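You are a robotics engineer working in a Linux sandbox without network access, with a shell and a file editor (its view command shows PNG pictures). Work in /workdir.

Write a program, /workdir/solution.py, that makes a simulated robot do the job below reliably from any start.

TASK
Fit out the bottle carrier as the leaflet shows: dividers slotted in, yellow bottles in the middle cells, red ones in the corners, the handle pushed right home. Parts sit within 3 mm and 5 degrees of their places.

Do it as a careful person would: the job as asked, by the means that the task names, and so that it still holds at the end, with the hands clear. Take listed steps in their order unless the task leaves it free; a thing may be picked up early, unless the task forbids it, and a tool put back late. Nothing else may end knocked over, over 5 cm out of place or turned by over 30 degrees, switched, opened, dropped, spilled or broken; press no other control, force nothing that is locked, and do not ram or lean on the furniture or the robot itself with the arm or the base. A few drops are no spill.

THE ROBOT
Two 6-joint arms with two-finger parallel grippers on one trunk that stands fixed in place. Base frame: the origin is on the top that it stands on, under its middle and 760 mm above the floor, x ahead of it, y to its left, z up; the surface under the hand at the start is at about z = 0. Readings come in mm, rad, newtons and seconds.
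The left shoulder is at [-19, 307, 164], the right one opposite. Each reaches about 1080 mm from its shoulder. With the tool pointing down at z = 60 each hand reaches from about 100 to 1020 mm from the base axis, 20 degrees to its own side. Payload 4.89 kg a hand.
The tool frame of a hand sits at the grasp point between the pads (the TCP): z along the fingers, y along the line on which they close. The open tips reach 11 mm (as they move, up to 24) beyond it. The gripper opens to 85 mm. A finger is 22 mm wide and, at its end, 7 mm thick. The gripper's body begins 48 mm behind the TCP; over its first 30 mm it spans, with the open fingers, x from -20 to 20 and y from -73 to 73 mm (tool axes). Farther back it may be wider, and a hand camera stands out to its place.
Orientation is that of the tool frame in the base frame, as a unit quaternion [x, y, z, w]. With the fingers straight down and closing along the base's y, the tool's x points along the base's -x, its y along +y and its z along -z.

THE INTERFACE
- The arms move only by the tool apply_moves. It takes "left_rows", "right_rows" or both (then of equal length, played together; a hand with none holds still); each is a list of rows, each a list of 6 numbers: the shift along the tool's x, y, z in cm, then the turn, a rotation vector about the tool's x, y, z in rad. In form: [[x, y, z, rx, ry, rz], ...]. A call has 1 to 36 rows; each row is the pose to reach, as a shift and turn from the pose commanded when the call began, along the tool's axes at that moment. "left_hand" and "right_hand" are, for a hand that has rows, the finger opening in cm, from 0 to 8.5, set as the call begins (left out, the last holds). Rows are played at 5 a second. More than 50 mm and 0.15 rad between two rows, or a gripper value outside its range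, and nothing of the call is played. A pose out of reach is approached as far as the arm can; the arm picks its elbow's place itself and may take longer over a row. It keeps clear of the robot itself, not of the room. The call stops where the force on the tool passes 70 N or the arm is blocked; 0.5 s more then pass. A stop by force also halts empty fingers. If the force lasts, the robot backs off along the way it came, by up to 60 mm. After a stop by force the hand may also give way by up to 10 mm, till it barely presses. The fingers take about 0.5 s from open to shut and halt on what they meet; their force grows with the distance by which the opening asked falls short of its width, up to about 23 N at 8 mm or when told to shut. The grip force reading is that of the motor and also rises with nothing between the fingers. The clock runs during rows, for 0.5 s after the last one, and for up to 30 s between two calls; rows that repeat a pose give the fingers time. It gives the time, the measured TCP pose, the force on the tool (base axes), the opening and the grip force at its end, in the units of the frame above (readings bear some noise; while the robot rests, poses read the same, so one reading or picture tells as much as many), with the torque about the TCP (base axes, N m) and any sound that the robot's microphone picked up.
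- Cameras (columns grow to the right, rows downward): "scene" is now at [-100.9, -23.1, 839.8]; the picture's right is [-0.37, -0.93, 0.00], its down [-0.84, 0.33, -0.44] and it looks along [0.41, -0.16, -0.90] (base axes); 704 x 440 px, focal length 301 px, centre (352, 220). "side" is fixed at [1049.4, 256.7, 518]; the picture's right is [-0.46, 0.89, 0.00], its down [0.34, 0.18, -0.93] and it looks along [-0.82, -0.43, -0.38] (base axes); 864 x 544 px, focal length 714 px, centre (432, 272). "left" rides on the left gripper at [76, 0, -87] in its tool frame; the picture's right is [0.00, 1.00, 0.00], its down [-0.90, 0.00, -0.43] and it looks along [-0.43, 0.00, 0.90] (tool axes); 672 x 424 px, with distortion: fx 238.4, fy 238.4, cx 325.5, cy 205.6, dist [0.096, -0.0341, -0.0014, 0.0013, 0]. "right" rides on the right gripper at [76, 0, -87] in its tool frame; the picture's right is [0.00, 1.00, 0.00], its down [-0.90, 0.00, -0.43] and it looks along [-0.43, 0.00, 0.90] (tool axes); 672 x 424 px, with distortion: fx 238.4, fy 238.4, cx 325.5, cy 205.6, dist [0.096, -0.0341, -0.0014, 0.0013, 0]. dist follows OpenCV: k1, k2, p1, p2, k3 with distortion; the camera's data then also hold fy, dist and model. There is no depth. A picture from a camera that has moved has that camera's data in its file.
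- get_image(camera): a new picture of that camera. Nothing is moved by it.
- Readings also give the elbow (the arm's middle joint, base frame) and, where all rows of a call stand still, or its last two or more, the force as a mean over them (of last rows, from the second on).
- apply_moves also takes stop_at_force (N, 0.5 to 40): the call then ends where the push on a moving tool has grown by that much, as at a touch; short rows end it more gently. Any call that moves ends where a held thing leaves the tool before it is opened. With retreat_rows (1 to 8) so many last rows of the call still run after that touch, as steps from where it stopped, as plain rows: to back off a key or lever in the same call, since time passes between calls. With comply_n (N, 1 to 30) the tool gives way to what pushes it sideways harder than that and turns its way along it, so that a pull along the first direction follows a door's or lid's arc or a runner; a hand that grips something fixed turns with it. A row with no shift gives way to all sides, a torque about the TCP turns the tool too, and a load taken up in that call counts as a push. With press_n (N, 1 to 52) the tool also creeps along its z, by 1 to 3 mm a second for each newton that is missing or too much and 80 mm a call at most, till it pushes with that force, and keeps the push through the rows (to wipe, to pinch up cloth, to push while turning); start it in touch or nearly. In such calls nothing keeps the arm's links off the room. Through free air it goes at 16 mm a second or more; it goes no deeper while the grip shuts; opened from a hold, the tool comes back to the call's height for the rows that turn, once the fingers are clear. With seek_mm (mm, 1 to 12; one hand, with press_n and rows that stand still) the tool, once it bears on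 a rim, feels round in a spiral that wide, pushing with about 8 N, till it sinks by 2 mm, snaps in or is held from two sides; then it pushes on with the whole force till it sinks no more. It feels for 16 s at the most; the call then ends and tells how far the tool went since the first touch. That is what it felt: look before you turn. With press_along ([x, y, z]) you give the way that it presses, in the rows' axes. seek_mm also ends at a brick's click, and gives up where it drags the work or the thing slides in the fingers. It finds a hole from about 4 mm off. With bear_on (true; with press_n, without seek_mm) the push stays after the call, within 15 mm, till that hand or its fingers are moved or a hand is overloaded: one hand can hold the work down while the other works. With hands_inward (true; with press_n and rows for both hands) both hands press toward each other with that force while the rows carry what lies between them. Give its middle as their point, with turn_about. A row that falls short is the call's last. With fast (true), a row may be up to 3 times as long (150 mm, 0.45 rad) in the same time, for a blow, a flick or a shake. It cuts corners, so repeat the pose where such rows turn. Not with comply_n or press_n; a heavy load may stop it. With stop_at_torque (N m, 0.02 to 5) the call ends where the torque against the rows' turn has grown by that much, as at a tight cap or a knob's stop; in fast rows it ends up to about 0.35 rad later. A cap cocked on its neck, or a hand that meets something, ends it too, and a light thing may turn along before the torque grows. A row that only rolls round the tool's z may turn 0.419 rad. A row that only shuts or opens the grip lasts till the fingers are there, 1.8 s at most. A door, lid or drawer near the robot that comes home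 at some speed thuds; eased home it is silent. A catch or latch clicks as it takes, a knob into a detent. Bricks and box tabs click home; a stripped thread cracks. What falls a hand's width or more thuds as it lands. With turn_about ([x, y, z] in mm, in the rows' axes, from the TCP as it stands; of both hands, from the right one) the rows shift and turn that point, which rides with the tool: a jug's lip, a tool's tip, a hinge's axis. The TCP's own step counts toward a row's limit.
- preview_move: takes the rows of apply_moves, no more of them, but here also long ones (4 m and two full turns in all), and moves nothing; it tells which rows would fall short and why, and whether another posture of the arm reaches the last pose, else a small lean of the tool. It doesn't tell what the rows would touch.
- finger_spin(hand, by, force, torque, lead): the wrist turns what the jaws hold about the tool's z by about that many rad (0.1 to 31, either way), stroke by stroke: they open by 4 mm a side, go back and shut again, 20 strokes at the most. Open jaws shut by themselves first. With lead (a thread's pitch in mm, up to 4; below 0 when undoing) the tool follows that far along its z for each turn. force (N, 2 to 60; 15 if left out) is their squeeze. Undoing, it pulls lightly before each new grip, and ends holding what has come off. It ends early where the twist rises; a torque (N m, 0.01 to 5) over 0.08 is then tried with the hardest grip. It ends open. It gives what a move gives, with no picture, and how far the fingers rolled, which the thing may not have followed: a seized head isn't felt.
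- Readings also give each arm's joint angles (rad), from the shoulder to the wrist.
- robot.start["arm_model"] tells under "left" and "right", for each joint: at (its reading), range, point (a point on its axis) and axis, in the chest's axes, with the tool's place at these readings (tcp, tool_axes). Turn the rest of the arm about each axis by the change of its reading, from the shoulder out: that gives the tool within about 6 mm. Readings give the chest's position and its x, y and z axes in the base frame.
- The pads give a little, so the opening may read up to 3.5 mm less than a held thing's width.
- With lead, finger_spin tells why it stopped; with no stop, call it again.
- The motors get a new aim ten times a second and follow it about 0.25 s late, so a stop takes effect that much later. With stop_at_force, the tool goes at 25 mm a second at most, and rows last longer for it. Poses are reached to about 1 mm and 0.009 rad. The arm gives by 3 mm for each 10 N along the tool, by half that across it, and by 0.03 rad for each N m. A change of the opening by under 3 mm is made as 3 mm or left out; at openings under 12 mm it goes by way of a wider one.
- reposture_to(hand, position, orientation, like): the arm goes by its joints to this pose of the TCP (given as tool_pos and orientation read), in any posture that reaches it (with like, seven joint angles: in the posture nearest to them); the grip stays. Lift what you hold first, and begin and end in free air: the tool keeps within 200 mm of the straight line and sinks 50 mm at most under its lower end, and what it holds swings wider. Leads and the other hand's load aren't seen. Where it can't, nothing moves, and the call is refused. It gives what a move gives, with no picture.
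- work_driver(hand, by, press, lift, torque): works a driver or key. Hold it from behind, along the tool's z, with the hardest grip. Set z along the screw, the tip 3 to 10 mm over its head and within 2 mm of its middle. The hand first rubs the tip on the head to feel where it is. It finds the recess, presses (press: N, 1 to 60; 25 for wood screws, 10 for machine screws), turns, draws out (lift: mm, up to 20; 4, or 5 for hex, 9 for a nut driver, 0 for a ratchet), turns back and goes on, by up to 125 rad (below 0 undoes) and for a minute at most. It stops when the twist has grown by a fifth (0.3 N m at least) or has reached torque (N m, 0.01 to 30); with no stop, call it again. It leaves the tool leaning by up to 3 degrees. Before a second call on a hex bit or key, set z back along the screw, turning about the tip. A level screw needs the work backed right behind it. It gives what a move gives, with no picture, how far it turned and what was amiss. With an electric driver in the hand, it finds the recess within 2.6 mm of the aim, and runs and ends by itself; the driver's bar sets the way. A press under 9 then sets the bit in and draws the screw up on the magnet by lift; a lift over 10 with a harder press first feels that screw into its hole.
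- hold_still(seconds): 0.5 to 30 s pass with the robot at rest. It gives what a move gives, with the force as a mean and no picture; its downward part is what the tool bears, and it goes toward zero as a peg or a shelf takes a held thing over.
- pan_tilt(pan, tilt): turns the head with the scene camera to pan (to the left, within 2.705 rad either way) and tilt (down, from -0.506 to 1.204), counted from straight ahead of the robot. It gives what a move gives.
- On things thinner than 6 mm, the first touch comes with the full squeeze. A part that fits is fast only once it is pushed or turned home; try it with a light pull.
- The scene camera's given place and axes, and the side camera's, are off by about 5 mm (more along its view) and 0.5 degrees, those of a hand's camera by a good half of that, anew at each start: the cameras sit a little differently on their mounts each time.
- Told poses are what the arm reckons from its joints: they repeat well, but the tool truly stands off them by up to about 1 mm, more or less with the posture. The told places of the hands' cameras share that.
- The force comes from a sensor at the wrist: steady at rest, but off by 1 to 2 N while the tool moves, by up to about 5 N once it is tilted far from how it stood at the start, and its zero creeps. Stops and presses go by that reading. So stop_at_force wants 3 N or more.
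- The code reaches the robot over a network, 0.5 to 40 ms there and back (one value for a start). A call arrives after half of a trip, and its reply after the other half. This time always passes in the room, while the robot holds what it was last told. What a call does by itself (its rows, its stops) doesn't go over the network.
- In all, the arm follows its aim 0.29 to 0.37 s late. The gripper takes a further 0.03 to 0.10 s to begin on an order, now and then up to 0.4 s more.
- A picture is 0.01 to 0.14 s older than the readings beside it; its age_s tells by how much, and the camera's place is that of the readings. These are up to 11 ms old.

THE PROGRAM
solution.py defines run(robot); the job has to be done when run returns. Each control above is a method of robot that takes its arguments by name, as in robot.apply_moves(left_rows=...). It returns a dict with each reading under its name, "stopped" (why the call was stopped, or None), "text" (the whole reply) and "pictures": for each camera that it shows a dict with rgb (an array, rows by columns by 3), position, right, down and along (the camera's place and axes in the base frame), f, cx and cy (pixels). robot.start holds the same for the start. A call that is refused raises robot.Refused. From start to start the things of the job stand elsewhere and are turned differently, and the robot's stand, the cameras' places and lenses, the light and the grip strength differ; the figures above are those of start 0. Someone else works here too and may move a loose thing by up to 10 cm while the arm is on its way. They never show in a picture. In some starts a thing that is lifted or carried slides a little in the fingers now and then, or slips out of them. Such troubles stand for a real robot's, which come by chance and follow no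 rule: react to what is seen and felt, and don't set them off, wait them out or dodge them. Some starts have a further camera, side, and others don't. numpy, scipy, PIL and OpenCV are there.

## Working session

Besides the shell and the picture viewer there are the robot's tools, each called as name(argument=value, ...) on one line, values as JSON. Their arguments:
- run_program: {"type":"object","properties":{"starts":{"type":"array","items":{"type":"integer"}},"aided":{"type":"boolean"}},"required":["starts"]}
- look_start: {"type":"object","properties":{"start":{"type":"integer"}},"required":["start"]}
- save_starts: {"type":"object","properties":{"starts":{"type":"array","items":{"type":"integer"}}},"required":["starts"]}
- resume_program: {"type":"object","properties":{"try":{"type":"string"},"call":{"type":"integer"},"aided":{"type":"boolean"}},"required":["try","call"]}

Start 0 reads:
t: 0.0
left_tool_pos: [473.2, -35.1, 393.5]
left_orientation: [0.0, 1.0, 0.001, 0.0]
left_force: [0.0, 0.0, 0.0]
left_torque: [0.0, 0.0, 0.0]
left_width: 85.2
left_grip_force: 0.1
left_joint angles: [0.614, 0.271, 0.0, 1.141, 1.41, 1.571, 0.614]
left_elbow: [148.9, 348.9, 574.2]
right_tool_pos: [299.3, -368.7, 386.3]
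right_orientation: [-0.001, 1.0, 0.0, 0.002]
right_force: [0.0, 0.0, 0.0]
right_torque: [0.0, 0.0, 0.0]
right_width: 85.2
right_grip_force: 0.2
right_joint angles: [-0.368, -0.674, 0.0, 1.902, 1.232, 1.571, -0.372]
right_elbow: [-184.9, -318.0, 496.2]
chest position: [-0.2, -0.1, 163.9]
chest axes: [[1.0, 0.0, 0.0], [0.0, 1.0, 0.0], [0.0, 0.0, 1.0]]
head pan, tilt: [-0.374, 1.119]
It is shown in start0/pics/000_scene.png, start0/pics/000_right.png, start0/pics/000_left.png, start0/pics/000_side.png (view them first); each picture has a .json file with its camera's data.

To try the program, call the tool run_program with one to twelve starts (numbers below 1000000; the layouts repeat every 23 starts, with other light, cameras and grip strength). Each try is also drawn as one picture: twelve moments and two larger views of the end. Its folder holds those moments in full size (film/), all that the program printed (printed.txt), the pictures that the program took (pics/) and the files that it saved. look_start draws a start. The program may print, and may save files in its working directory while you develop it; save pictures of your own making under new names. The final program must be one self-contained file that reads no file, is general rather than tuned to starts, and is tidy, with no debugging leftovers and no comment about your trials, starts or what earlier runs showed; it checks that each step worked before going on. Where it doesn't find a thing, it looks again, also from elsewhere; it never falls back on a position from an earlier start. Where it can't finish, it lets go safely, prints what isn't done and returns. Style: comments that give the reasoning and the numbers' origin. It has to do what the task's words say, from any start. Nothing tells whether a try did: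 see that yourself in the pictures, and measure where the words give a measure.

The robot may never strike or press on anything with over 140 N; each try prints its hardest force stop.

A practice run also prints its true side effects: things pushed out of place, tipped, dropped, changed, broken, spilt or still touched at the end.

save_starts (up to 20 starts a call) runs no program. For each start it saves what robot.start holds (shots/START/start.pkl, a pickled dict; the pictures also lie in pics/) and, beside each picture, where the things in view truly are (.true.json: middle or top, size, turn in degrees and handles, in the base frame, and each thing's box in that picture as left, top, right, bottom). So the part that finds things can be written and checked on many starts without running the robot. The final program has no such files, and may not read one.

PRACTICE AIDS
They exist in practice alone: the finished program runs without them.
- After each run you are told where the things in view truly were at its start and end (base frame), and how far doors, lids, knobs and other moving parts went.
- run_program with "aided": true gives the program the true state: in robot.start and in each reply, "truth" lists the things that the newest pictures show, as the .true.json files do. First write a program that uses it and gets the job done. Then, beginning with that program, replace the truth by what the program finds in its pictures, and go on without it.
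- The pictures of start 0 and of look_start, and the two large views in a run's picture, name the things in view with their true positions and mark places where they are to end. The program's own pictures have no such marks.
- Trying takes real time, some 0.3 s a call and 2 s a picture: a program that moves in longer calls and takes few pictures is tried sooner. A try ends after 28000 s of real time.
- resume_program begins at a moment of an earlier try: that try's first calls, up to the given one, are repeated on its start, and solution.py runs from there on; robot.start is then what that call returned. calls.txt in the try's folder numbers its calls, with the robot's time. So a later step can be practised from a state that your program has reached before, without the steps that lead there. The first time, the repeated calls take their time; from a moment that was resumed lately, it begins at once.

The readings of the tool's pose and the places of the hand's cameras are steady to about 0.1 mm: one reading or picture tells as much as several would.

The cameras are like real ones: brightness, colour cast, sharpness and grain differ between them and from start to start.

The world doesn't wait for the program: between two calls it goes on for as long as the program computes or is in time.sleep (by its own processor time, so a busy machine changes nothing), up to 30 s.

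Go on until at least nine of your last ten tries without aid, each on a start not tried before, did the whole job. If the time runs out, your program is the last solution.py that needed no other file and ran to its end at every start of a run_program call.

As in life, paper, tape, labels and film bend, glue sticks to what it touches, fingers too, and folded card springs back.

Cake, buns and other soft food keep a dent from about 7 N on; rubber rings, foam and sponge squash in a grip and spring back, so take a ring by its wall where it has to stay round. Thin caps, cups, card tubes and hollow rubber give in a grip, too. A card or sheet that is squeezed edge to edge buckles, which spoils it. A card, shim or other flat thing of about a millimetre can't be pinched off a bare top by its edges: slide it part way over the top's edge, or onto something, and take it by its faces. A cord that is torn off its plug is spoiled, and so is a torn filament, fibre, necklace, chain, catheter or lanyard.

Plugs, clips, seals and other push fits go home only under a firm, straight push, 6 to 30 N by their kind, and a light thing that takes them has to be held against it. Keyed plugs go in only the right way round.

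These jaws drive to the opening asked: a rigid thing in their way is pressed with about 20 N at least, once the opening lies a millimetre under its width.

```bash
cd /workdir; ls -laR . | head -50; cat start0/pics/*.json; nproc; free -g; python3 -V; python3 -c "import cv2, scipy, numpy; print(cv2.__version__, scipy.__version__, numpy.__version__)"
```

```text
.:
total 16
drwxr-xr-x  4 agent agent 4096 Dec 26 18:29 .
drwxr-xr-x 22 root  root  4096 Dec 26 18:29 ..
drwxr-xr-x  2 agent agent 4096 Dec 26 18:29 pics
drwxr-xr-x  3 agent agent 4096 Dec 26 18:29 start0

./pics:
total 8
drwxr-xr-x 2 agent agent 4096 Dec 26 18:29 .
drwxr-xr-x 4 agent agent 4096 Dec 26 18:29 ..

./start0:
total 12
drwxr-xr-x 3 agent agent 4096 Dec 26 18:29 .
drwxr-xr-x 4 agent agent 4096 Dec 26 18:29 ..
drwxr-xr-x 2 agent agent 4096 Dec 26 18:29 pics

./start0/pics:
total 2016
drwxr-xr-x 2 agent agent   4096 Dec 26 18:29 .
drwxr-xr-x 3 agent agent   4096 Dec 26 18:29 ..
-rw-r--r-- 1 agent agent    269 Jan  1  1970 000_left.json
-rw-r--r-- 1 agent agent 442668 Jan  1  1970 000_left.png
-rw-r--r-- 1 agent agent    270 Jan  1  1970 000_right.json
-rw-r--r-- 1 agent agent 424801 Jan  1  1970 000_right.png
-rw-r--r-- 1 agent agent    196 Jan  1  1970 000_scene.json
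-rw-r--r-- 1 agent agent 513981 Jan  1  1970 000_scene.png
-rw-r--r-- 1 agent agent    195 Jan  1  1970 000_side.json
-rw-r--r-- 1 agent agent 647353 Jan  1  1970 000_side.png
{"position": [397.7, -35.4, 481.0], "right": [0.001, 1.0, 0.0021], "down": [0.9026, -0.0018, 0.4304], "along": [0.4304, 0.0014, -0.9026], "f": 238.4, "cx": 325.5, "cy": 205.6, "fy": 238.4, "dist": [0.096, -0.0341, -0.0014, 0.0013, 0], "model": "radial", "age_s": 0.086}{"position": [222.6, -369.4, 471.5], "right": [-0.0013, 1.0, 0.0004], "down": [0.9012, 0.001, 0.4335], "along": [0.4335, 0.0009, -0.9012], "f": 238.4, "cx": 325.5, "cy": 205.6, "fy": 238.4, "dist": [0.096, -0.0341, -0.0014, 0.0013, 0], "model": "radial", "age_s": 0.102}{"position": [-100.9, -23.1, 839.8], "right": [-0.3653, -0.9309, 0.0], "down": [-0.837, 0.3285, -0.4376], "along": [0.4073, -0.1599, -0.8992], "f": 301.4, "cx": 352.0, "cy": 220.0, "age_s": 0.102}{"position": [1049.4, 256.7, 518.0], "right": [-0.463, 0.8863, 0.0], "down": [0.3353, 0.1751, -0.9257], "along": [-0.8205, -0.4286, -0.3783], "f": 714.3, "cx": 432.0, "cy": 272.0, "age_s": 0.113}2
               total        used        free      shared  buff/cache   available
Mem:               3           0           3           0           0           3
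Swap:              0           0           0
Python 3.13.15
4.12.0 1.16.1 2.3.5
```

View /workdir/start0/pics/000_scene.png

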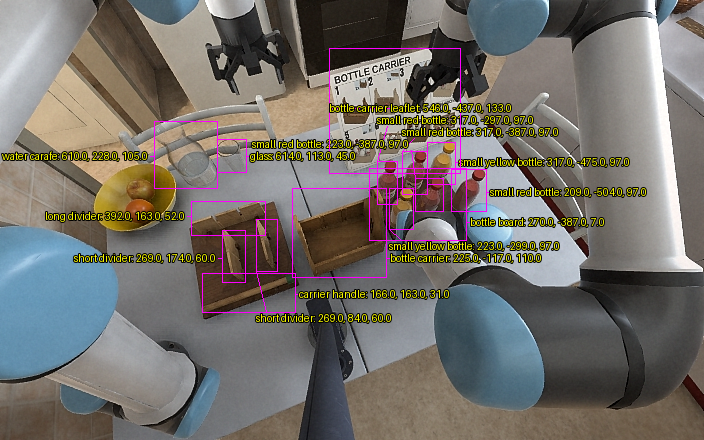

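View /workdir/start0/pics/000_right.png

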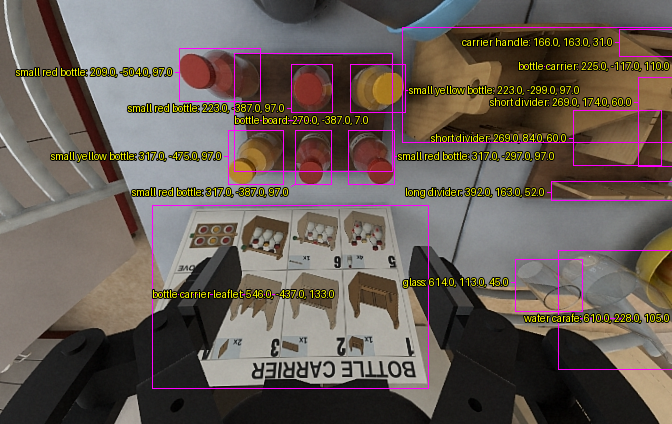

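View /workdir/start0/pics/000_left.png

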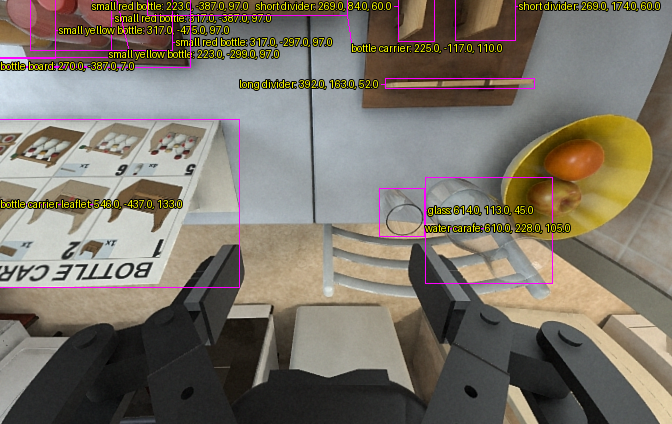

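View /workdir/start0/pics/000_side.png

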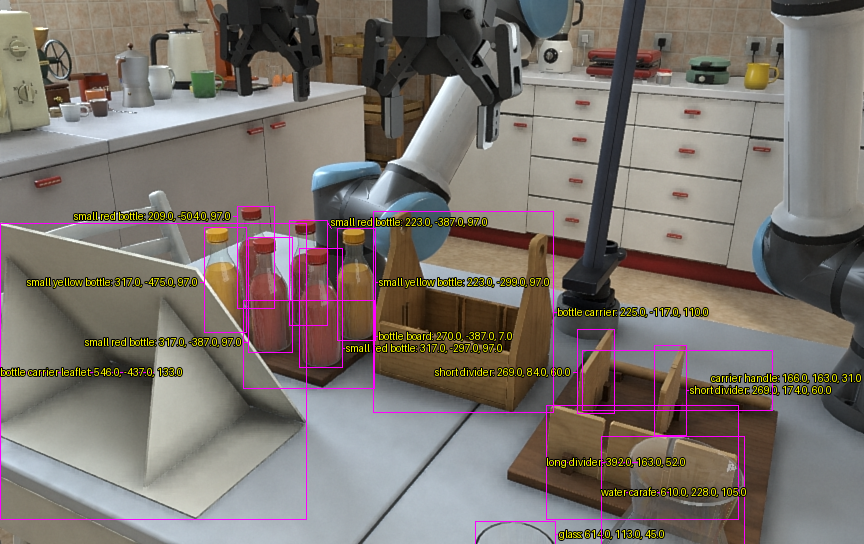

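save_starts(starts=[0,1,2,3,4,5,6,7,8,9,10,11,12,13,14,15,16,17,18,19])

```text
shots/0: start.pkl, pics/000_scene.true.json, pics/000_right.true.json, pics/000_left.true.json, pics/000_side.true.json
shots/1: start.pkl, pics/000_scene.true.json, pics/000_right.true.json, pics/000_left.true.json, pics/000_side.true.json
shots/2: start.pkl, pics/000_scene.true.json, pics/000_right.true.json, pics/000_left.true.json, pics/000_side.true.json
shots/3: start.pkl, pics/000_scene.true.json, pics/000_right.true.json, pics/000_left.true.json, pics/000_side.true.json
shots/4: start.pkl, pics/000_scene.true.json, pics/000_right.true.json, pics/000_left.true.json, pics/000_side.true.json
shots/5: start.pkl, pics/000_scene.true.json, pics/000_right.true.json, pics/000_left.true.json, pics/000_side.true.json
shots/6: start.pkl, pics/000_scene.true.json, pics/000_right.true.json, pics/000_left.true.json, pics/000_side.true.json
shots/7: start.pkl, pics/000_scene.true.json, pics/000_right.true.json, pics/000_left.true.json, pics/000_side.true.json
shots/8: start.pkl, pics/000_scene.true.json, pics/000_right.true.json, pics/000_left.true.json, pics/000_side.true.json
shots/9: start.pkl, pics/000_scene.true.json, pics/000_right.true.json, pics/000_left.true.json, pics/000_side.true.json
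shots/10: start.pkl, pics/000_scene.true.json, pics/000_right.true.json, pics/000_left.true.json, pics/000_side.true.json
shots/11: start.pkl, pics/000_scene.true.json, pics/000_right.true.json, pics/000_left.true.json, pics/000_side.true.json
shots/12: start.pkl, pics/000_scene.true.json, pics/000_right.true.json, pics/000_left.true.json, pics/000_side.true.json
shots/13: start.pkl, pics/000_scene.true.json, pics/000_right.true.json, pics/000_left.true.json, pics/000_side.true.json
shots/14: start.pkl, pics/000_scene.true.json, pics/000_right.true.json, pics/000_left.true.json, pics/000_side.true.json
shots/15: start.pkl, pics/000_scene.true.json, pics/000_right.true.json, pics/000_left.true.json, pics/000_side.true.json
shots/16: start.pkl, pics/000_scene.true.json, pics/000_right.true.json, pics/000_left.true.json, pics/000_side.true.json
shots/17: start.pkl, pics/000_scene.true.json, pics/000_right.true.json, pics/000_left.true.json, pics/000_side.true.json
shots/18: start.pkl, pics/000_scene.true.json, pics/000_right.true.json, pics/000_left.true.json, pics/000_side.true.json
shots/19: start.pkl, pics/000_scene.true.json, pics/000_right.true.json, pics/000_left.true.json, pics/000_side.true.json
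```

look_start(start=1)

```text
t: 0.0
left_tool_pos: [556.4, 72.1, 307.3]
left_orientation: [0.001, 1.0, 0.0, 0.0]
left_force: [0.0, 0.0, 0.0]
left_torque: [0.0, 0.0, 0.0]
left_width: 85.1
left_grip_force: 0.0
left_joint angles: [0.389, 0.237, 0.0, 1.403, 1.641, 1.571, 0.387]
left_elbow: [150.0, 376.1, 577.1]
right_tool_pos: [547.2, -397.0, 295.1]
right_orientation: [0.0, 1.0, 0.0, 0.001]
right_force: [0.0, 0.0, 0.0]
right_torque: [0.0, 0.0, 0.0]
right_width: 85.1
right_grip_force: 0.1
right_joint angles: [-0.23, -0.047, 0.0, 1.749, 1.703, 1.569, -0.23]
right_elbow: [41.8, -409.1, 589.0]
chest position: [-0.1, -0.0, 163.8]
chest axes: [[1.0, -0.0004, 0.0], [0.0004, 1.0, 0.0], [0.0, 0.0, 1.0]]
head pan, tilt: [-0.119, 1.126]
pictures: runs/002_start1/pics/000_scene.png, runs/002_start1/pics/000_right.png, runs/002_start1/pics/000_left.png, runs/002_start1/pics/000_side.png
```

```bash
cd /workdir; ls shots/0 shots/0/pics; cat shots/0/pics/000_scene.true.json; echo; python3 -c "
import pickle
d=pickle.load(open('shots/0/start.pkl','rb'))
for k,v in d.items():
    if k=='pictures':
        for c,p in v.items(): print(c,{a:(b if a!='rgb' else b.shape) for a,b in p.items()})
    else: print(k,v)
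"
```

```text
shots/0:
pics
start.pkl

shots/0/pics:
000_left.json
000_left.png
000_left.true.json
000_right.json
000_right.png
000_right.true.json
000_scene.json
000_scene.png
000_scene.true.json
000_side.json
000_side.png
000_side.true.json
{"time_s": 0.0, "things": [{"name": "long divider", "centre": [392.0, 163.0, 52.0], "size": [191.0, 6.0, 75.0], "yaw": -90.0, "tilt": 0, "foot_top_z": [14.0, 89.0], "box": [191, 201, 265, 235]}, {"name": "short divider", "centre": [269.0, 174.0, 60.0], "size": [125.0, 6.0, 92.0], "yaw": 0.0, "tilt": 0, "foot_top_z": [14.0, 106.0], "box": [222, 230, 245, 282]}, {"name": "short divider", "centre": [269.0, 84.0, 60.0], "size": [125.0, 6.0, 92.0], "yaw": 0.0, "tilt": 0, "foot_top_z": [14.0, 106.0], "box": [256, 219, 277, 271]}, {"name": "carrier handle", "centre": [166.0, 163.0, 31.0], "size": [26.0, 26.0, 242.0], "yaw": 180.0, "tilt": 90, "foot_top_z": [16.0, 46.0], "box": [202, 273, 295, 312]}, {"name": "small red bottle", "centre": [317.0, -387.0, 97.0], "size": [56.0, 56.0, 165.0], "yaw": -107.0, "tilt": 0, "foot_top_z": [14.0, 179.0], "box": [402, 151, 427, 194]}, {"name": "small yellow bottle", "centre": [317.0, -475.0, 97.0], "size": [56.0, 56.0, 165.0], "yaw": -90.0, "tilt": 0, "foot_top_z": [14.0, 179.0], "box": [427, 142, 455, 184]}, {"name": "small red bottle", "centre": [317.0, -297.0, 97.0], "size": [56.0, 56.0, 165.0], "yaw": -74.0, "tilt": 0, "foot_top_z": [14.0, 179.0], "box": [377, 161, 397, 204]}, {"name": "small red bottle", "centre": [209.0, -504.0, 97.0], "size": [56.0, 56.0, 165.0], "yaw": -30.0, "tilt": 0, "foot_top_z": [14.0, 179.0], "box": [451, 169, 486, 211]}, {"name": "small yellow bottle", "centre": [223.0, -299.0, 97.0], "size": [56.0, 56.0, 165.0], "yaw": -90.0, "tilt": 0, "foot_top_z": [14.0, 179.0], "box":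 [389, 188, 413, 229]}, {"name": "small red bottle", "centre": [223.0, -387.0, 97.0], "size": [56.0, 56.0, 165.0], "yaw": -73.0, "tilt": 0, "foot_top_z": [14.0, 179.0], "box": [415, 178, 443, 211]}, {"name": "bottle board", "centre": [270.0, -387.0, 7.0], "size": [250.0, 190.0, 14.0], "yaw": -90.0, "tilt": 0, "foot_top_z": [0.0, 14.0], "box": [369, 168, 466, 240]}, {"name": "bottle carrier leaflet", "centre": [546.0, -437.0, 133.0], "size": [420.0, 193.0, 265.0], "yaw": -89.0, "tilt": 0, "foot_top_z": [0.0, 265.0], "box": [329, 48, 460, 173]}, {"name": "glass", "centre": [614.0, 113.0, 45.0], "size": [68.0, 65.0, 90.0], "yaw": -180.0, "tilt": 0, "foot_top_z": [0.0, 90.0], "box": [217, 139, 246, 172]}, {"name": "bottle carrier", "centre": [225.0, -117.0, 110.0], "size": [212.0, 142.0, 220.0], "yaw": -90.0, "tilt": 0, "foot_top_z": [0.0, 220.0], "box": [292, 188, 386, 277]}, {"name": "water carafe", "centre": [610.0, 228.0, 105.0], "size": [104.0, 101.0, 211.0], "yaw": -180.0, "tilt": 0, "foot_top_z": [0.0, 211.0], "box": [154, 121, 217, 188]}]}
stopped None
text t: 0.0
left_tool_pos: [473.2, -35.1, 393.5]
left_orientation: [0.0, 1.0, 0.001, 0.0]
left_force: [0.0, 0.0, 0.0]
left_torque: [0.0, 0.0, 0.0]
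left_width: 85.2
left_grip_force: 0.1
left_joint angles: [0.614, 0.271, 0.0, 1.141, 1.41, 1.571, 0.614]
left_elbow: [148.9, 348.9, 574.2]
right_tool_pos: [299.3, -368.7, 386.3]
right_orientation: [-0.001, 1.0, 0.0, 0.002]
right_force: [0.0, 0.0, 0.0]
right_torque: [0.0, 0.0, 0.0]
right_width: 85.2
right_grip_force: 0.2
right_joint angles: [-0.368, -0.674, 0.0, 1.902, 1.232, 1.571, -0.372]
right_elbow: [-184.9, -318.0, 496.2]
chest position: [-0.2, -0.1, 163.9]
chest axes: [[1.0, 0.0, 0.0], [0.0, 1.0, 0.0], [0.0, 0.0, 1.0]]
head pan, tilt: [-0.374, 1.119]
t 0.0
left_tool_pos [473.2, -35.1, 393.5]
left_orientation [0.0, 1.0, 0.001, 0.0]
left_force [0.0, 0.0, 0.0]
left_torque [0.0, 0.0, 0.0]
left_width 85.2
left_grip_force 0.1
left_joint angles [0.614, 0.271, 0.0, 1.141, 1.41, 1.571, 0.614]
left_elbow [148.9, 348.9, 574.2]
right_tool_pos [299.3, -368.7, 386.3]
right_orientation [-0.001, 1.0, 0.0, 0.002]
right_force [0.0, 0.0, 0.0]
right_torque [0.0, 0.0, 0.0]
right_width 85.2
right_grip_force 0.2
right_joint angles [-0.368, -0.674, 0.0, 1.902, 1.232, 1.571, -0.372]
right_elbow [-184.9, -318.0, 496.2]
chest position [-0.2, -0.1, 163.9]
chest axes [[1.0, 0.0, 0.0], [0.0, 1.0, 0.0], [0.0, 0.0, 1.0]]
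head pan, tilt [-0.374, 1.119]
scene {'position': array([-100.9,  -23.1,  839.8]), 'right': array([-0.3653, -0.9309,  0.    ]), 'down': array([-0.837 ,  0.3285, -0.4376]), 'along': array([ 0.4073, -0.1599, -0.8992]), 'f': 301.4, 'cx': 352.0, 'cy': 220.0, 'age_s': 0.102, 'rgb': (440, 704, 3)}
right {'position': array([ 222.6, -369.4,  471.5]), 'right': array([-1.3e-03,  1.0e+00,  4.0e-04]), 'down': array([0.9012, 0.001 , 0.4335]), 'along': array([ 4.335e-01,  9.000e-04, -9.012e-01]), 'f': 238.4, 'cx': 325.5, 'cy': 205.6, 'fy': 238.4, 'dist': array([ 0.096 , -0.0341, -0.0014,  0.0013,  0.    ]), 'model': 'radial', 'age_s': 0.102, 'rgb': (424, 672, 3)}
left {'position': array([397.7, -35.4, 481. ]), 'right': array([0.001 , 1.    , 0.0021]), 'down': array([ 0.9026, -0.0018,  0.4304]), 'along': array([ 0.4304,  0.0014, -0.9026]), 'f': 238.4, 'cx': 325.5, 'cy': 205.6, 'fy': 238.4, 'dist': array([ 0.096 , -0.0341, -0.0014,  0.0013,  0.    ]), 'model': 'radial', 'age_s': 0.086, 'rgb': (424, 672, 3)}
side {'position': array([1049.4,  256.7,  518. ]), 'right': array([-0.463 ,  0.8863,  0.    ]), 'down': array([ 0.3353,  0.1751, -0.9257]), 'along': array([-0.8205, -0.4286, -0.3783]), 'f': 714.3, 'cx': 432.0, 'cy': 272.0, 'age_s': 0.113, 'rgb': (544, 864, 3)}
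arm_model {'left': {'at': [0.61418, 0.27, 0.0, 1.14214, 1.41092, 1.57115, 0.61383], 'range': [[-2.96706, 2.96706], [-1.65806, 1.95477], [0.0, 0.0], [0.03491, 2.86234], [-1.15192, 4.76475], [-2.96706, 2.96706], [-3.05433, 3.05433]], 'point': [[60.0, 420.0, 0.0], [-19.5, 307.2, 0.0], [-19.5, 307.2, 0.0], [148.6, 348.9, 409.6], [465.0, 125.9, 471.5], [391.8, 22.1, 471.5], [473.4, -35.4, 371.4]], 'axis': [[0.0, 0.0, -1.0], [0.5763, 0.8173, 0.0], [0.0, 0.0, 0.0], [0.5763, 0.8173, 0.0], [-0.5763, -0.8173, 0.0], [0.8173, -0.5763, -0.0012], [0.0008, -0.001, 1.0]], 'slides': [False, False, False, False, False, False, False], 'tcp': [473.3, -35.3, 229.4], 'tool_axes': [[-1.0, 0.0002, 0.0008], [0.0002, 1.0, 0.001], [-0.0008, 0.001, -1.0]]}, 'right': {'at': [-0.36879, -0.6737, 0.0, 1.90206, 1.23133, 1.57045, -0.37088], 'range': [[-2.96706, 2.96706], [-1.65806, 1.95477], [0.0, 0.0], [0.03491, 2.86234], [-1.15192, 4.76475], [-2.96706, 2.96706], [-3.05433, 3.05433]], 'point': [[60.0, -420.0, 0.0], [109.7, -291.3, 0.0], [109.7, -291.3, 0.0], [-184.8, -317.9, 332.2], [159.6, -451.0, 463.8], [205.4, -332.5, 463.8], [299.0, -368.7, 364.1]], 'axis': [[0.0, 0.0, 1.0], [0.3605, 0.9328, 0.0], [0.0, 0.0, 0.0], [0.3605, 0.9328, 0.0], [-0.3605, -0.9328, 0.0], [-0.9328, 0.3605, -0.0029], [0.0029, -0.0007, -1.0]], 'slides': [False, False, False, False, False, False, False], 'tcp': [299.4, -368.8, 222.0], 'tool_axes': [[-1.0, -0.0021, -0.0029], [-0.0021, 1.0, -0.0007], [0.0029, -0.0007, -1.0]]}}
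```

save_starts(starts=[20,21,22,23,24,25,26,27,28,29,30,31,32,33,34,35,36,37,38,39])

```text
shots/20: start.pkl, pics/000_scene.true.json, pics/000_right.true.json, pics/000_left.true.json, pics/000_side.true.json
shots/21: start.pkl, pics/000_scene.true.json, pics/000_right.true.json, pics/000_left.true.json, pics/000_side.true.json
shots/22: start.pkl, pics/000_scene.true.json, pics/000_right.true.json, pics/000_left.true.json, pics/000_side.true.json
shots/23: start.pkl, pics/000_scene.true.json, pics/000_right.true.json, pics/000_left.true.json, pics/000_side.true.json
shots/24: start.pkl, pics/000_scene.true.json, pics/000_right.true.json, pics/000_left.true.json, pics/000_side.true.json
shots/25: start.pkl, pics/000_scene.true.json, pics/000_right.true.json, pics/000_left.true.json, pics/000_side.true.json
shots/26: start.pkl, pics/000_scene.true.json, pics/000_right.true.json, pics/000_left.true.json, pics/000_side.true.json
shots/27: start.pkl, pics/000_scene.true.json, pics/000_right.true.json, pics/000_left.true.json, pics/000_side.true.json
shots/28: start.pkl, pics/000_scene.true.json, pics/000_right.true.json, pics/000_left.true.json, pics/000_side.true.json
shots/29: start.pkl, pics/000_scene.true.json, pics/000_right.true.json, pics/000_left.true.json, pics/000_side.true.json
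shots/30: start.pkl, pics/000_scene.true.json, pics/000_right.true.json, pics/000_left.true.json, pics/000_side.true.json
shots/31: start.pkl, pics/000_scene.true.json, pics/000_right.true.json, pics/000_left.true.json, pics/000_side.true.json
shots/32: start.pkl, pics/000_scene.true.json, pics/000_right.true.json, pics/000_left.true.json, pics/000_side.true.json
shots/33: start.pkl, pics/000_scene.true.json, pics/000_right.true.json, pics/000_left.true.json, pics/000_side.true.json
shots/34: start.pkl, pics/000_scene.true.json, pics/000_right.true.json, pics/000_left.true.json, pics/000_side.true.json
shots/35: start.pkl, pics/000_scene.true.json, pics/000_right.true.json, pics/000_left.true.json, pics/000_side.true.json
shots/36: start.pkl, pics/000_scene.true.json, pics/000_right.true.json, pics/000_left.true.json, pics/000_side.true.json
shots/37: start.pkl, pics/000_scene.true.json, pics/000_right.true.json, pics/000_left.true.json, pics/000_side.true.json
shots/38: start.pkl, pics/000_scene.true.json, pics/000_right.true.json, pics/000_left.true.json, pics/000_side.true.json
shots/39: start.pkl, pics/000_scene.true.json, pics/000_right.true.json, pics/000_left.true.json, pics/000_side.true.json
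```

```bash
cd /workdir; mkdir -p dev; cat > dev/truth.py <<'E'
import json,glob,pickle,sys
def things(s):
    out={}
    for f in sorted(glob.glob(f'/workdir/shots/{s}/pics/*.true.json')):
        for t in json.load(open(f))['things']:
            out[(t['name'],tuple(t['centre']))]=t
    return list(out.values())
if __name__=='__main__':
  for s in range(int(sys.argv[1]),int(sys.argv[2])):
    d=pickle.load(open(f'/workdir/shots/{s}/start.pkl','rb'))
    print('==',s,list(d['pictures']),d['left_tool_pos'],d['right_tool_pos'],d['head pan, tilt'], d['chest position'])
    T=things(s)
    print('  '+' | '.join(f"{t['name'].replace('small ','').replace(' bottle','').replace('bottle ','')} {[int(x) for x in t['centre']]} {int(t['yaw']) if 'small' not in t['name'] else ''}" for t in sorted(T,key=lambda t:t['name'])))
E
python3 dev/truth.py 0 26
```

```text
== 0 ['scene', 'right', 'left', 'side'] [473.2, -35.1, 393.5] [299.3, -368.7, 386.3] [-0.374, 1.119] [-0.2, -0.1, 163.9]
  board [270, -387, 7] -90 | carrier [225, -117, 110] -90 | carrier leaflet [546, -437, 133] -89 | carrier handle [166, 163, 31] 180 | glass [614, 113, 45] -180 | long divider [392, 163, 52] -90 | short divider [269, 174, 60] 0 | short divider [269, 84, 60] 0 | red [317, -387, 97]  | red [317, -297, 97]  | red [209, -504, 97]  | red [223, -387, 97]  | yellow [317, -475, 97]  | yellow [223, -299, 97]  | water carafe [610, 228, 105] -180
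== 1 ['scene', 'right', 'left', 'side'] [556.4, 72.1, 307.3] [547.2, -397.0, 295.1] [-0.119, 1.126] [-0.1, -0.0, 163.8]
  board [264, -346, 7] -87 | carrier [225, -67, 110] -90 | carrier leaflet [549, -395, 133] -91 | carrier handle [149, 212, 31] -177 | divider board [271, 219, 19] -87 | glass [591, 160, 45] 171 | long divider [376, 225, 52] -87 | short divider [252, 228, 60] 3 | short divider [257, 138, 60] 3 | red [310, -344, 97]  | red [306, -256, 97]  | red [221, -437, 97]  | red [217, -349, 97]  | yellow [315, -431, 97]  | yellow [212, -261, 97]  | water carafe [610, 278, 105] 180
== 2 ['scene', 'right', 'left', 'side'] [384.7, -54.0, 295.8] [299.9, -368.4, 311.7] [-0.393, 1.084] [-0.1, -0.2, 164.0]
  board [270, -387, 7] -90 | carrier [225, -117, 110] -90 | carrier leaflet [550, -419, 133] -89 | carrier handle [159, 160, 31] -176 | divider board [280, 169, 19] -86 | glass [583, 106, 45] -173 | long divider [385, 176, 52] -86 | short divider [262, 178, 60] 4 | short divider [268, 88, 60] 4 | red [317, -387, 97]  | red [317, -300, 97]  | red [223, -475, 97]  | red [223, -387, 97]  | yellow [341, -496, 97]  | yellow [223, -299, 97]  | water carafe [610, 228, 105] -180
== 3 ['scene', 'right', 'left', 'side'] [474.4, -16.5, 287.4] [382.8, -410.7, 394.1] [-0.342, 1.115] [0.0, -0.0, 164.1]
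  board [270, -387, 7] -90 | carrier [225, -117, 110] -90 | carrier leaflet [541, -410, 133] -88 | carrier handle [154, 158, 31] -174 | divider board [275, 171, 19] -84 | glass [569, 97, 45] 169 | long divider [379, 182, 52] -84 | short divider [256, 179, 60] 6 | short divider [265, 90, 60] 6 | red [317, -387, 97]  | red [328, -287, 97]  | red [223, -475, 97]  | red [223, -387, 97]  | yellow [313, -498, 97]  | yellow [223, -299, 97]  | water carafe [610, 228, 105] 180
== 4 ['scene', 'right', 'left', 'side'] [560.4, -33.1, 328.2] [251.4, -295.5, 395.7] [-0.33, 1.045] [-0.1, -0.1, 164.1]
  board [268, -400, 7] -92 | carrier [225, -117, 110] -90 | carrier handle [164, 148, 31] -180 | glass [580, 115, 45] 168 | long divider [390, 150, 52] -90 | short divider [267, 159, 60] 0 | short divider [268, 69, 60] 0 | red [315, -401, 97]  | red [304, -310, 97]  | red [218, -485, 97]  | red [221, -398, 97]  | yellow [311, -489, 97]  | yellow [195, -316, 97]  | water carafe [610, 228, 105] 180
== 5 ['scene', 'right', 'left', 'side'] [467.6, -82.6, 365.1] [264.3, -284.6, 293.5] [-0.253, 1.119] [-0.0, 0.1, 164.1]
  board [257, -399, 7] -94 | carrier [225, -117, 110] -90 | carrier leaflet [550, -452, 133] -90 | carrier handle [164, 165, 31] -179 | glass [607, 120, 45] 164 | long divider [390, 170, 52] -89 | short divider [267, 178, 60] 1 | short divider [269, 88, 60] 1 | red [304, -402, 97]  | red [238, -340, 97]  | red [203, -504, 97]  | red [210, -395, 97]  | yellow [283, -504, 97]  | yellow [198, -294, 97]  | water carafe [610, 228, 105] 180
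== 6 ['scene', 'right', 'left', 'side'] [386.1, -42.6, 325.0] [220.8, -319.6, 351.1] [-0.22, 1.114] [0.1, -0.0, 163.9]
  board [270, -409, 7] -90 | carrier [225, -117, 110] -90 | carrier leaflet [561, -445, 133] -89 | carrier handle [149, 164, 31] 178 | divider board [271, 162, 19] -92 | glass [606, 121, 45] 166 | long divider [376, 159, 52] -92 | short divider [253, 173, 60] -2 | short divider [250, 83, 60] -2 | red [318, -409, 97]  | red [436, -365, 28]  | red [223, -498, 97]  | red [224, -409, 97]  | yellow [304, -496, 97]  | yellow [224, -321, 97]  | water carafe [610, 228, 105] 180
== 7 ['scene', 'right', 'left', 'side'] [386.7, -39.8, 333.0] [238.3, -632.9, 485.7] [-0.337, 1.114] [-0.1, 0.0, 163.9]
  carrier [225, -117, 110] -90 | carrier handle [164, 151, 31] 180 | divider board [286, 152, 19] -90 | glass [600, 77, 45] 179 | long divider [391, 151, 52] -90 | short divider [268, 162, 60] 0 | short divider [267, 72, 60] 0 | red [319, -408, 97]  | red [309, -291, 97]  | red [225, -497, 97]  | red [225, -409, 97]  | yellow [319, -496, 97]  | yellow [224, -321, 97]  | water carafe [610, 228, 105] 180
== 8 ['scene', 'right', 'left', 'side'] [466.5, 87.3, 354.3] [556.6, -297.4, 302.4] [-0.232, 1.045] [-0.3, -0.2, 164.1]
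  board [262, -305, 7] -89 | carrier [225, -17, 110] -90 | carrier leaflet [551, -375, 133] -92 | carrier handle [164, 270, 31] 179 | divider board [285, 269, 19] -91 | glass [557, 220, 45] 163 | long divider [390, 268, 52] -91 | short divider [268, 279, 60] -1 | short divider [266, 189, 60] -1 | red [309, -304, 97]  | red [286, -207, 97]  | red [197, -394, 97]  | red [215, -306, 97]  | yellow [311, -392, 97]  | yellow [213, -218, 97]  | water carafe [610, 328, 105] 180
== 9 ['scene', 'right', 'left', 'side'] [533.6, 172.8, 374.3] [542.1, -302.3, 319.6] [-0.051, 1.091] [0.0, 0.1, 164.0]
  board [270, -287, 7] -90 | carrier leaflet [549, -383, 133] -91 | carrier handle [183, 252, 31] 180 | divider board [305, 253, 19] -90 | glass [558, 212, 45] 167 | long divider [410, 253, 52] -90 | short divider [287, 263, 60] 0 | short divider [287, 173, 60] 0 | red [317, -287, 97]  | red [317, -199, 97]  | red [223, -375, 97]  | red [223, -287, 97]  | yellow [317, -375, 97]  | yellow [223, -199, 97]  | water carafe [610, 328, 105] 180
== 10 ['scene', 'right', 'left', 'side'] [560.3, 17.3, 328.4] [421.6, -435.9, 326.8] [-0.3, 1.121] [0.1, 0.0, 163.9]
  board [270, -387, 7] -90 | carrier leaflet [556, -490, 133] -91 | carrier handle [148, 167, 31] -178 | glass [592, 77, 45] -169 | long divider [375, 175, 52] -88 | short divider [252, 181, 60] 2 | short divider [254, 91, 60] 2 | red [317, -387, 97]  | red [317, -300, 97]  | red [223, -475, 97]  | red [223, -387, 97]  | yellow [317, -475, 97]  | yellow [223, -299, 97]  | water carafe [610, 228, 105] 180
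== 11 ['scene', 'right', 'left', 'side'] [544.8, 134.5, 324.7] [608.5, -398.7, 288.3] [-0.017, 1.121] [-0.1, -0.0, 164.0]
  carrier [225, -17, 110] -90 | carrier leaflet [545, -388, 133] -92 | carrier handle [160, 258, 31] -178 | divider board [282, 263, 19] -88 | glass [568, 191, 45] 155 | long divider [387, 267, 52] -88 | short divider [263, 273, 60] 2 | short divider [266, 183, 60] 2 | red [312, -304, 97]  | red [313, -218, 97]  | red [215, -392, 97]  | red [217, -304, 97]  | yellow [309, -394, 97]  | yellow [219, -216, 97]  | water carafe [610, 328, 105] 180
== 12 ['scene', 'right', 'left', 'side'] [551.8, 99.3, 306.6] [546.7, -329.3, 311.5] [-0.122, 1.11] [0.0, 0.1, 164.0]
  board [270, -287, 7] -90 | carrier [225, -17, 110] -90 | carrier leaflet [546, -378, 133] -92 | carrier handle [163, 254, 31] 178 | divider board [285, 251, 19] -92 | glass [606, 222, 45] 173 | long divider [390, 248, 52] -92 | short divider [267, 262, 60] -2 | short divider [265, 172, 60] -2 | red [317, -287, 97]  | red [317, -199, 97]  | red [223, -375, 97]  | red [223, -287, 97]  | yellow [317, -375, 97]  | yellow [223, -199, 97]  | water carafe [610, 328, 105] 180
== 13 ['scene', 'right', 'left', 'side'] [474.7, 9.9, 385.2] [227.0, -314.5, 358.3] [-0.208, 1.105] [0.0, -0.1, 164.1]
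  board [267, -404, 7] -87 | carrier [225, -117, 110] -90 | carrier leaflet [550, -411, 133] -89 | carrier handle [163, 160, 31] 179 | divider board [284, 159, 19] -91 | glass [599, 86, 45] 149 | long divider [389, 157, 52] -91 | short divider [267, 169, 60] -1 | short divider [265, 79, 60] -1 | red [314, -401, 97]  | red [326, -294, 97]  | red [225, -494, 97]  | red [220, -406, 97]  | yellow [344, -498, 97]  | yellow [215, -319, 97]  | water carafe [610, 228, 105] -180
== 14 ['scene', 'right', 'left', 'side'] [554.3, 84.7, 387.1] [481.7, -366.7, 321.0] [-0.035, 1.124] [0.1, 0.0, 163.9]
  board [270, -287, 7] -90 | carrier leaflet [549, -364, 133] -92 | carrier handle [162, 247, 31] 178 | glass [558, 168, 45] 151 | long divider [388, 242, 52] -92 | short divider [266, 255, 60] -2 | short divider [263, 165, 60] -2 | red [317, -287, 97]  | red [317, -199, 97]  | red [216, -407, 97]  | red [223, -287, 97]  | yellow [290, -371, 97]  | yellow [223, -199, 97]  | water carafe [610, 328, 105] 180
== 15 ['scene', 'right', 'left', 'side'] [559.5, 43.1, 336.5] [371.4, -295.7, 265.9] [-0.262, 1.131] [0.0, 0.0, 163.8]
  board [270, -337, 7] -90 | carrier [224, -66, 110] -90 | carrier leaflet [548, -391, 133] -90 | carrier handle [166, 199, 31] -180 | glass [609, 157, 45] -172 | long divider [393, 201, 52] -90 | short divider [270, 211, 60] 0 | short divider [270, 121, 60] 0 | red [317, -337, 97]  | red [364, -137, 28]  | red [234, -454, 97]  | red [223, -337, 97]  | yellow [317, -424, 97]  | yellow [223, -249, 97]  | water carafe [610, 278, 105] 180
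== 16 ['scene', 'right', 'left', 'side'] [468.4, 76.6, 391.7] [395.3, -398.0, 369.3] [-0.185, 1.138] [-0.1, -0.1, 163.9]
  board [270, -337, 7] -90 | carrier [225, -67, 110] -90 | carrier leaflet [548, -396, 133] -88 | carrier handle [157, 187, 31] -179 | divider board [279, 191, 19] -89 | glass [603, 142, 45] 171 | long divider [384, 194, 52] -89 | short divider [261, 201, 60] 1 | short divider [263, 111, 60] 1 | red [317, -337, 97]  | red [317, -249, 97]  | red [222, -425, 97]  | red [223, -337, 97]  | yellow [317, -425, 97]  | yellow [223, -249, 97]  | water carafe [610, 278, 105] 180
== 17 ['scene', 'right', 'left', 'side'] [473.4, -32.5, 286.7] [219.9, -319.6, 395.3] [-0.188, 1.129] [-0.0, -0.1, 163.9]
  board [272, -404, 7] -87 | carrier [225, -117, 110] -90 | carrier leaflet [550, -422, 133] -91 | carrier handle [162, 170, 31] 177 | divider board [284, 166, 19] -93 | glass [572, 88, 45] -174 | long divider [388, 161, 52] -93 | short divider [266, 177, 60] -3 | short divider [262, 87, 60] -3 | red [319, -402, 97]  | red [302, -310, 97]  | red [229, -495, 97]  | red [225, -407, 97]  | yellow [323, -490, 97]  | yellow [221, -319, 97]  | water carafe [610, 228, 105] 180
== 18 ['scene', 'right', 'left', 'side'] [545.8, 128.6, 354.7] [605.2, -347.6, 378.0] [-0.19, 1.134] [0.0, 0.2, 164.2]
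  carrier leaflet [555, -374, 133] -89 | carrier handle [171, 247, 31] 177 | divider board [293, 242, 19] -93 | glass [581, 210, 45] -178 | long divider [398, 238, 52] -93 | short divider [275, 253, 60] -3 | short divider [271, 163, 60] -3 | red [315, -292, 97]  | red [298, -198, 97]  | red [222, -381, 97]  | red [221, -293, 97]  | yellow [316, -380, 97]  | yellow [221, -205, 97]  | water carafe [610, 328, 105] 180
== 19 ['scene', 'right', 'left', 'side'] [546.3, 127.8, 332.6] [515.8, -326.3, 369.8] [-0.183, 1.126] [-0.0, -0.1, 164.1]
  board [270, -287, 7] -90 | carrier [225, -17, 110] -90 | carrier leaflet [551, -388, 133] -87 | carrier handle [168, 249, 31] 178 | divider board [289, 245, 19] -92 | glass [581, 209, 45] 161 | long divider [394, 241, 52] -92 | short divider [272, 256, 60] -2 | short divider [268, 166, 60] -2 | red [317, -287, 97]  | red [317, -199, 97]  | red [215, -400, 97]  | red [223, -287, 97]  | yellow [317, -375, 97]  | yellow [223, -199, 97]  | water carafe [610, 328, 105] 180
== 20 ['scene', 'right', 'left', 'side'] [467.6, -81.5, 375.8] [268.4, -280.6, 306.0] [-0.379, 1.134] [0.0, 0.0, 164.1]
  board [264, -400, 7] -87 | carrier [225, -117, 110] -90 | carrier leaflet [546, -434, 133] -88 | carrier handle [159, 154, 31] 178 | glass [574, 112, 45] -171 | long divider [385, 146, 52] -92 | short divider [263, 161, 60] -2 | short divider [259, 71, 60] -2 | red [311, -397, 97]  | red [307, -309, 97]  | red [222, -490, 97]  | red [217, -402, 97]  | yellow [316, -485, 97]  | yellow [213, -314, 97] 
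== 21 ['scene', 'right', 'left', 'side'] [385.1, -48.3, 321.5] [320.7, -349.9, 354.5] [-0.3, 1.124] [0.1, 0.0, 164.0]
  board [260, -401, 7] -93 | carrier [225, -117, 110] -90 | carrier leaflet [547, -463, 133] -88 | carrier handle [149, 138, 31] -170 | divider board [268, 160, 19] -80 | glass [585, 80, 45] 159 | long divider [372, 178, 52] -80 | short divider [249, 167, 60] 10 | short divider [264, 78, 60] 10 | red [306, -403, 97]  | red [328, -295, 97]  | red [208, -487, 97]  | red [213, -399, 97]  | yellow [320, -496, 97]  | yellow [217, -311, 97]  | water carafe [610, 228, 105] 180
== 22 ['scene', 'right', 'left', 'side'] [385.3, -46.5, 346.3] [375.7, -415.8, 367.0] [-0.398, 1.141] [0.1, -0.0, 164.2]
  board [270, -387, 7] -90 | carrier [225, -117, 110] -90 | carrier leaflet [539, -435, 133] -90 | carrier handle [150, 134, 31] -176 | divider board [271, 144, 19] -86 | glass [606, 101, 45] 167 | long divider [376, 151, 52] -86 | short divider [253, 152, 60] 4 | short divider [259, 63, 60] 4 | red [317, -387, 97]  | red [317, -300, 97]  | red [223, -475, 97]  | red [223, -387, 97]  | yellow [317, -475, 97]  | yellow [223, -299, 97]  | water carafe [610, 228, 105] -180
== 23 ['scene', 'right', 'left', 'side'] [387.9, -22.6, 363.4] [304.6, -364.1, 335.6] [-0.243, 1.127] [0.0, 0.1, 164.2]
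  board [270, -387, 7] -90 | carrier [225, -117, 110] -90 | carrier leaflet [546, -437, 133] -89 | carrier handle [166, 163, 31] 180 | divider board [287, 164, 19] -90 | glass [614, 113, 45] -180 | long divider [392, 163, 52] -90 | short divider [269, 174, 60] 0 | short divider [269, 84, 60] 0 | red [317, -387, 97]  | red [317, -297, 97]  | red [209, -504, 97]  | red [223, -387, 97]  | yellow [317, -475, 97]  | yellow [223, -299, 97]  | water carafe [610, 228, 105] -180
== 24 ['scene', 'right', 'left', 'side'] [552.8, 98.1, 328.1] [564.2, -494.0, 300.9] [-0.096, 1.136] [0.1, -0.2, 163.9]
  board [264, -346, 7] -87 | carrier leaflet [549, -395, 133] -91 | carrier handle [149, 212, 31] -177 | divider board [271, 219, 19] -87 | glass [591, 160, 45] 171 | long divider [376, 225, 52] -87 | short divider [252, 228, 60] 3 | short divider [257, 138, 60] 3 | red [310, -344, 97]  | red [306, -256, 97]  | red [221, -437, 97]  | red [217, -349, 97]  | yellow [315, -431, 97]  | yellow [212, -261, 97]  | water carafe [610, 278, 105] 180
== 25 ['scene', 'right', 'left', 'side'] [387.5, -26.7, 363.6] [402.2, -390.9, 299.5] [-0.239, 1.124] [0.0, 0.0, 164.0]
  board [270, -387, 7] -90 | carrier [225, -117, 110] -90 | carrier leaflet [550, -419, 133] -89 | carrier handle [159, 160, 31] -176 | divider board [280, 169, 19] -86 | glass [583, 106, 45] -173 | long divider [385, 176, 52] -86 | short divider [262, 178, 60] 4 | short divider [268, 88, 60] 4 | red [317, -387, 97]  | red [317, -300, 97]  | red [223, -475, 97]  | red [223, -387, 97]  | yellow [341, -496, 97]  | yellow [223, -299, 97]  | water carafe [610, 228, 105] -180
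```

```bash
cd /workdir; python3 - <<'E'
import pickle,numpy as np,cv2
ims=[]
for s in range(12):
    d=pickle.load(open(f'shots/{s}/start.pkl','rb'))
    im=d['pictures']['scene']['rgb'][:,:,::-1].copy()
    cv2.putText(im,str(s),(10,30),0,1,(0,255,0),2)
    ims.append(im)
cv2.imwrite('dev/m.png',np.vstack([np.hstack(ims[i*3:i*3+3]) for i in range(4)]))
E
```

```text
(no output)
```

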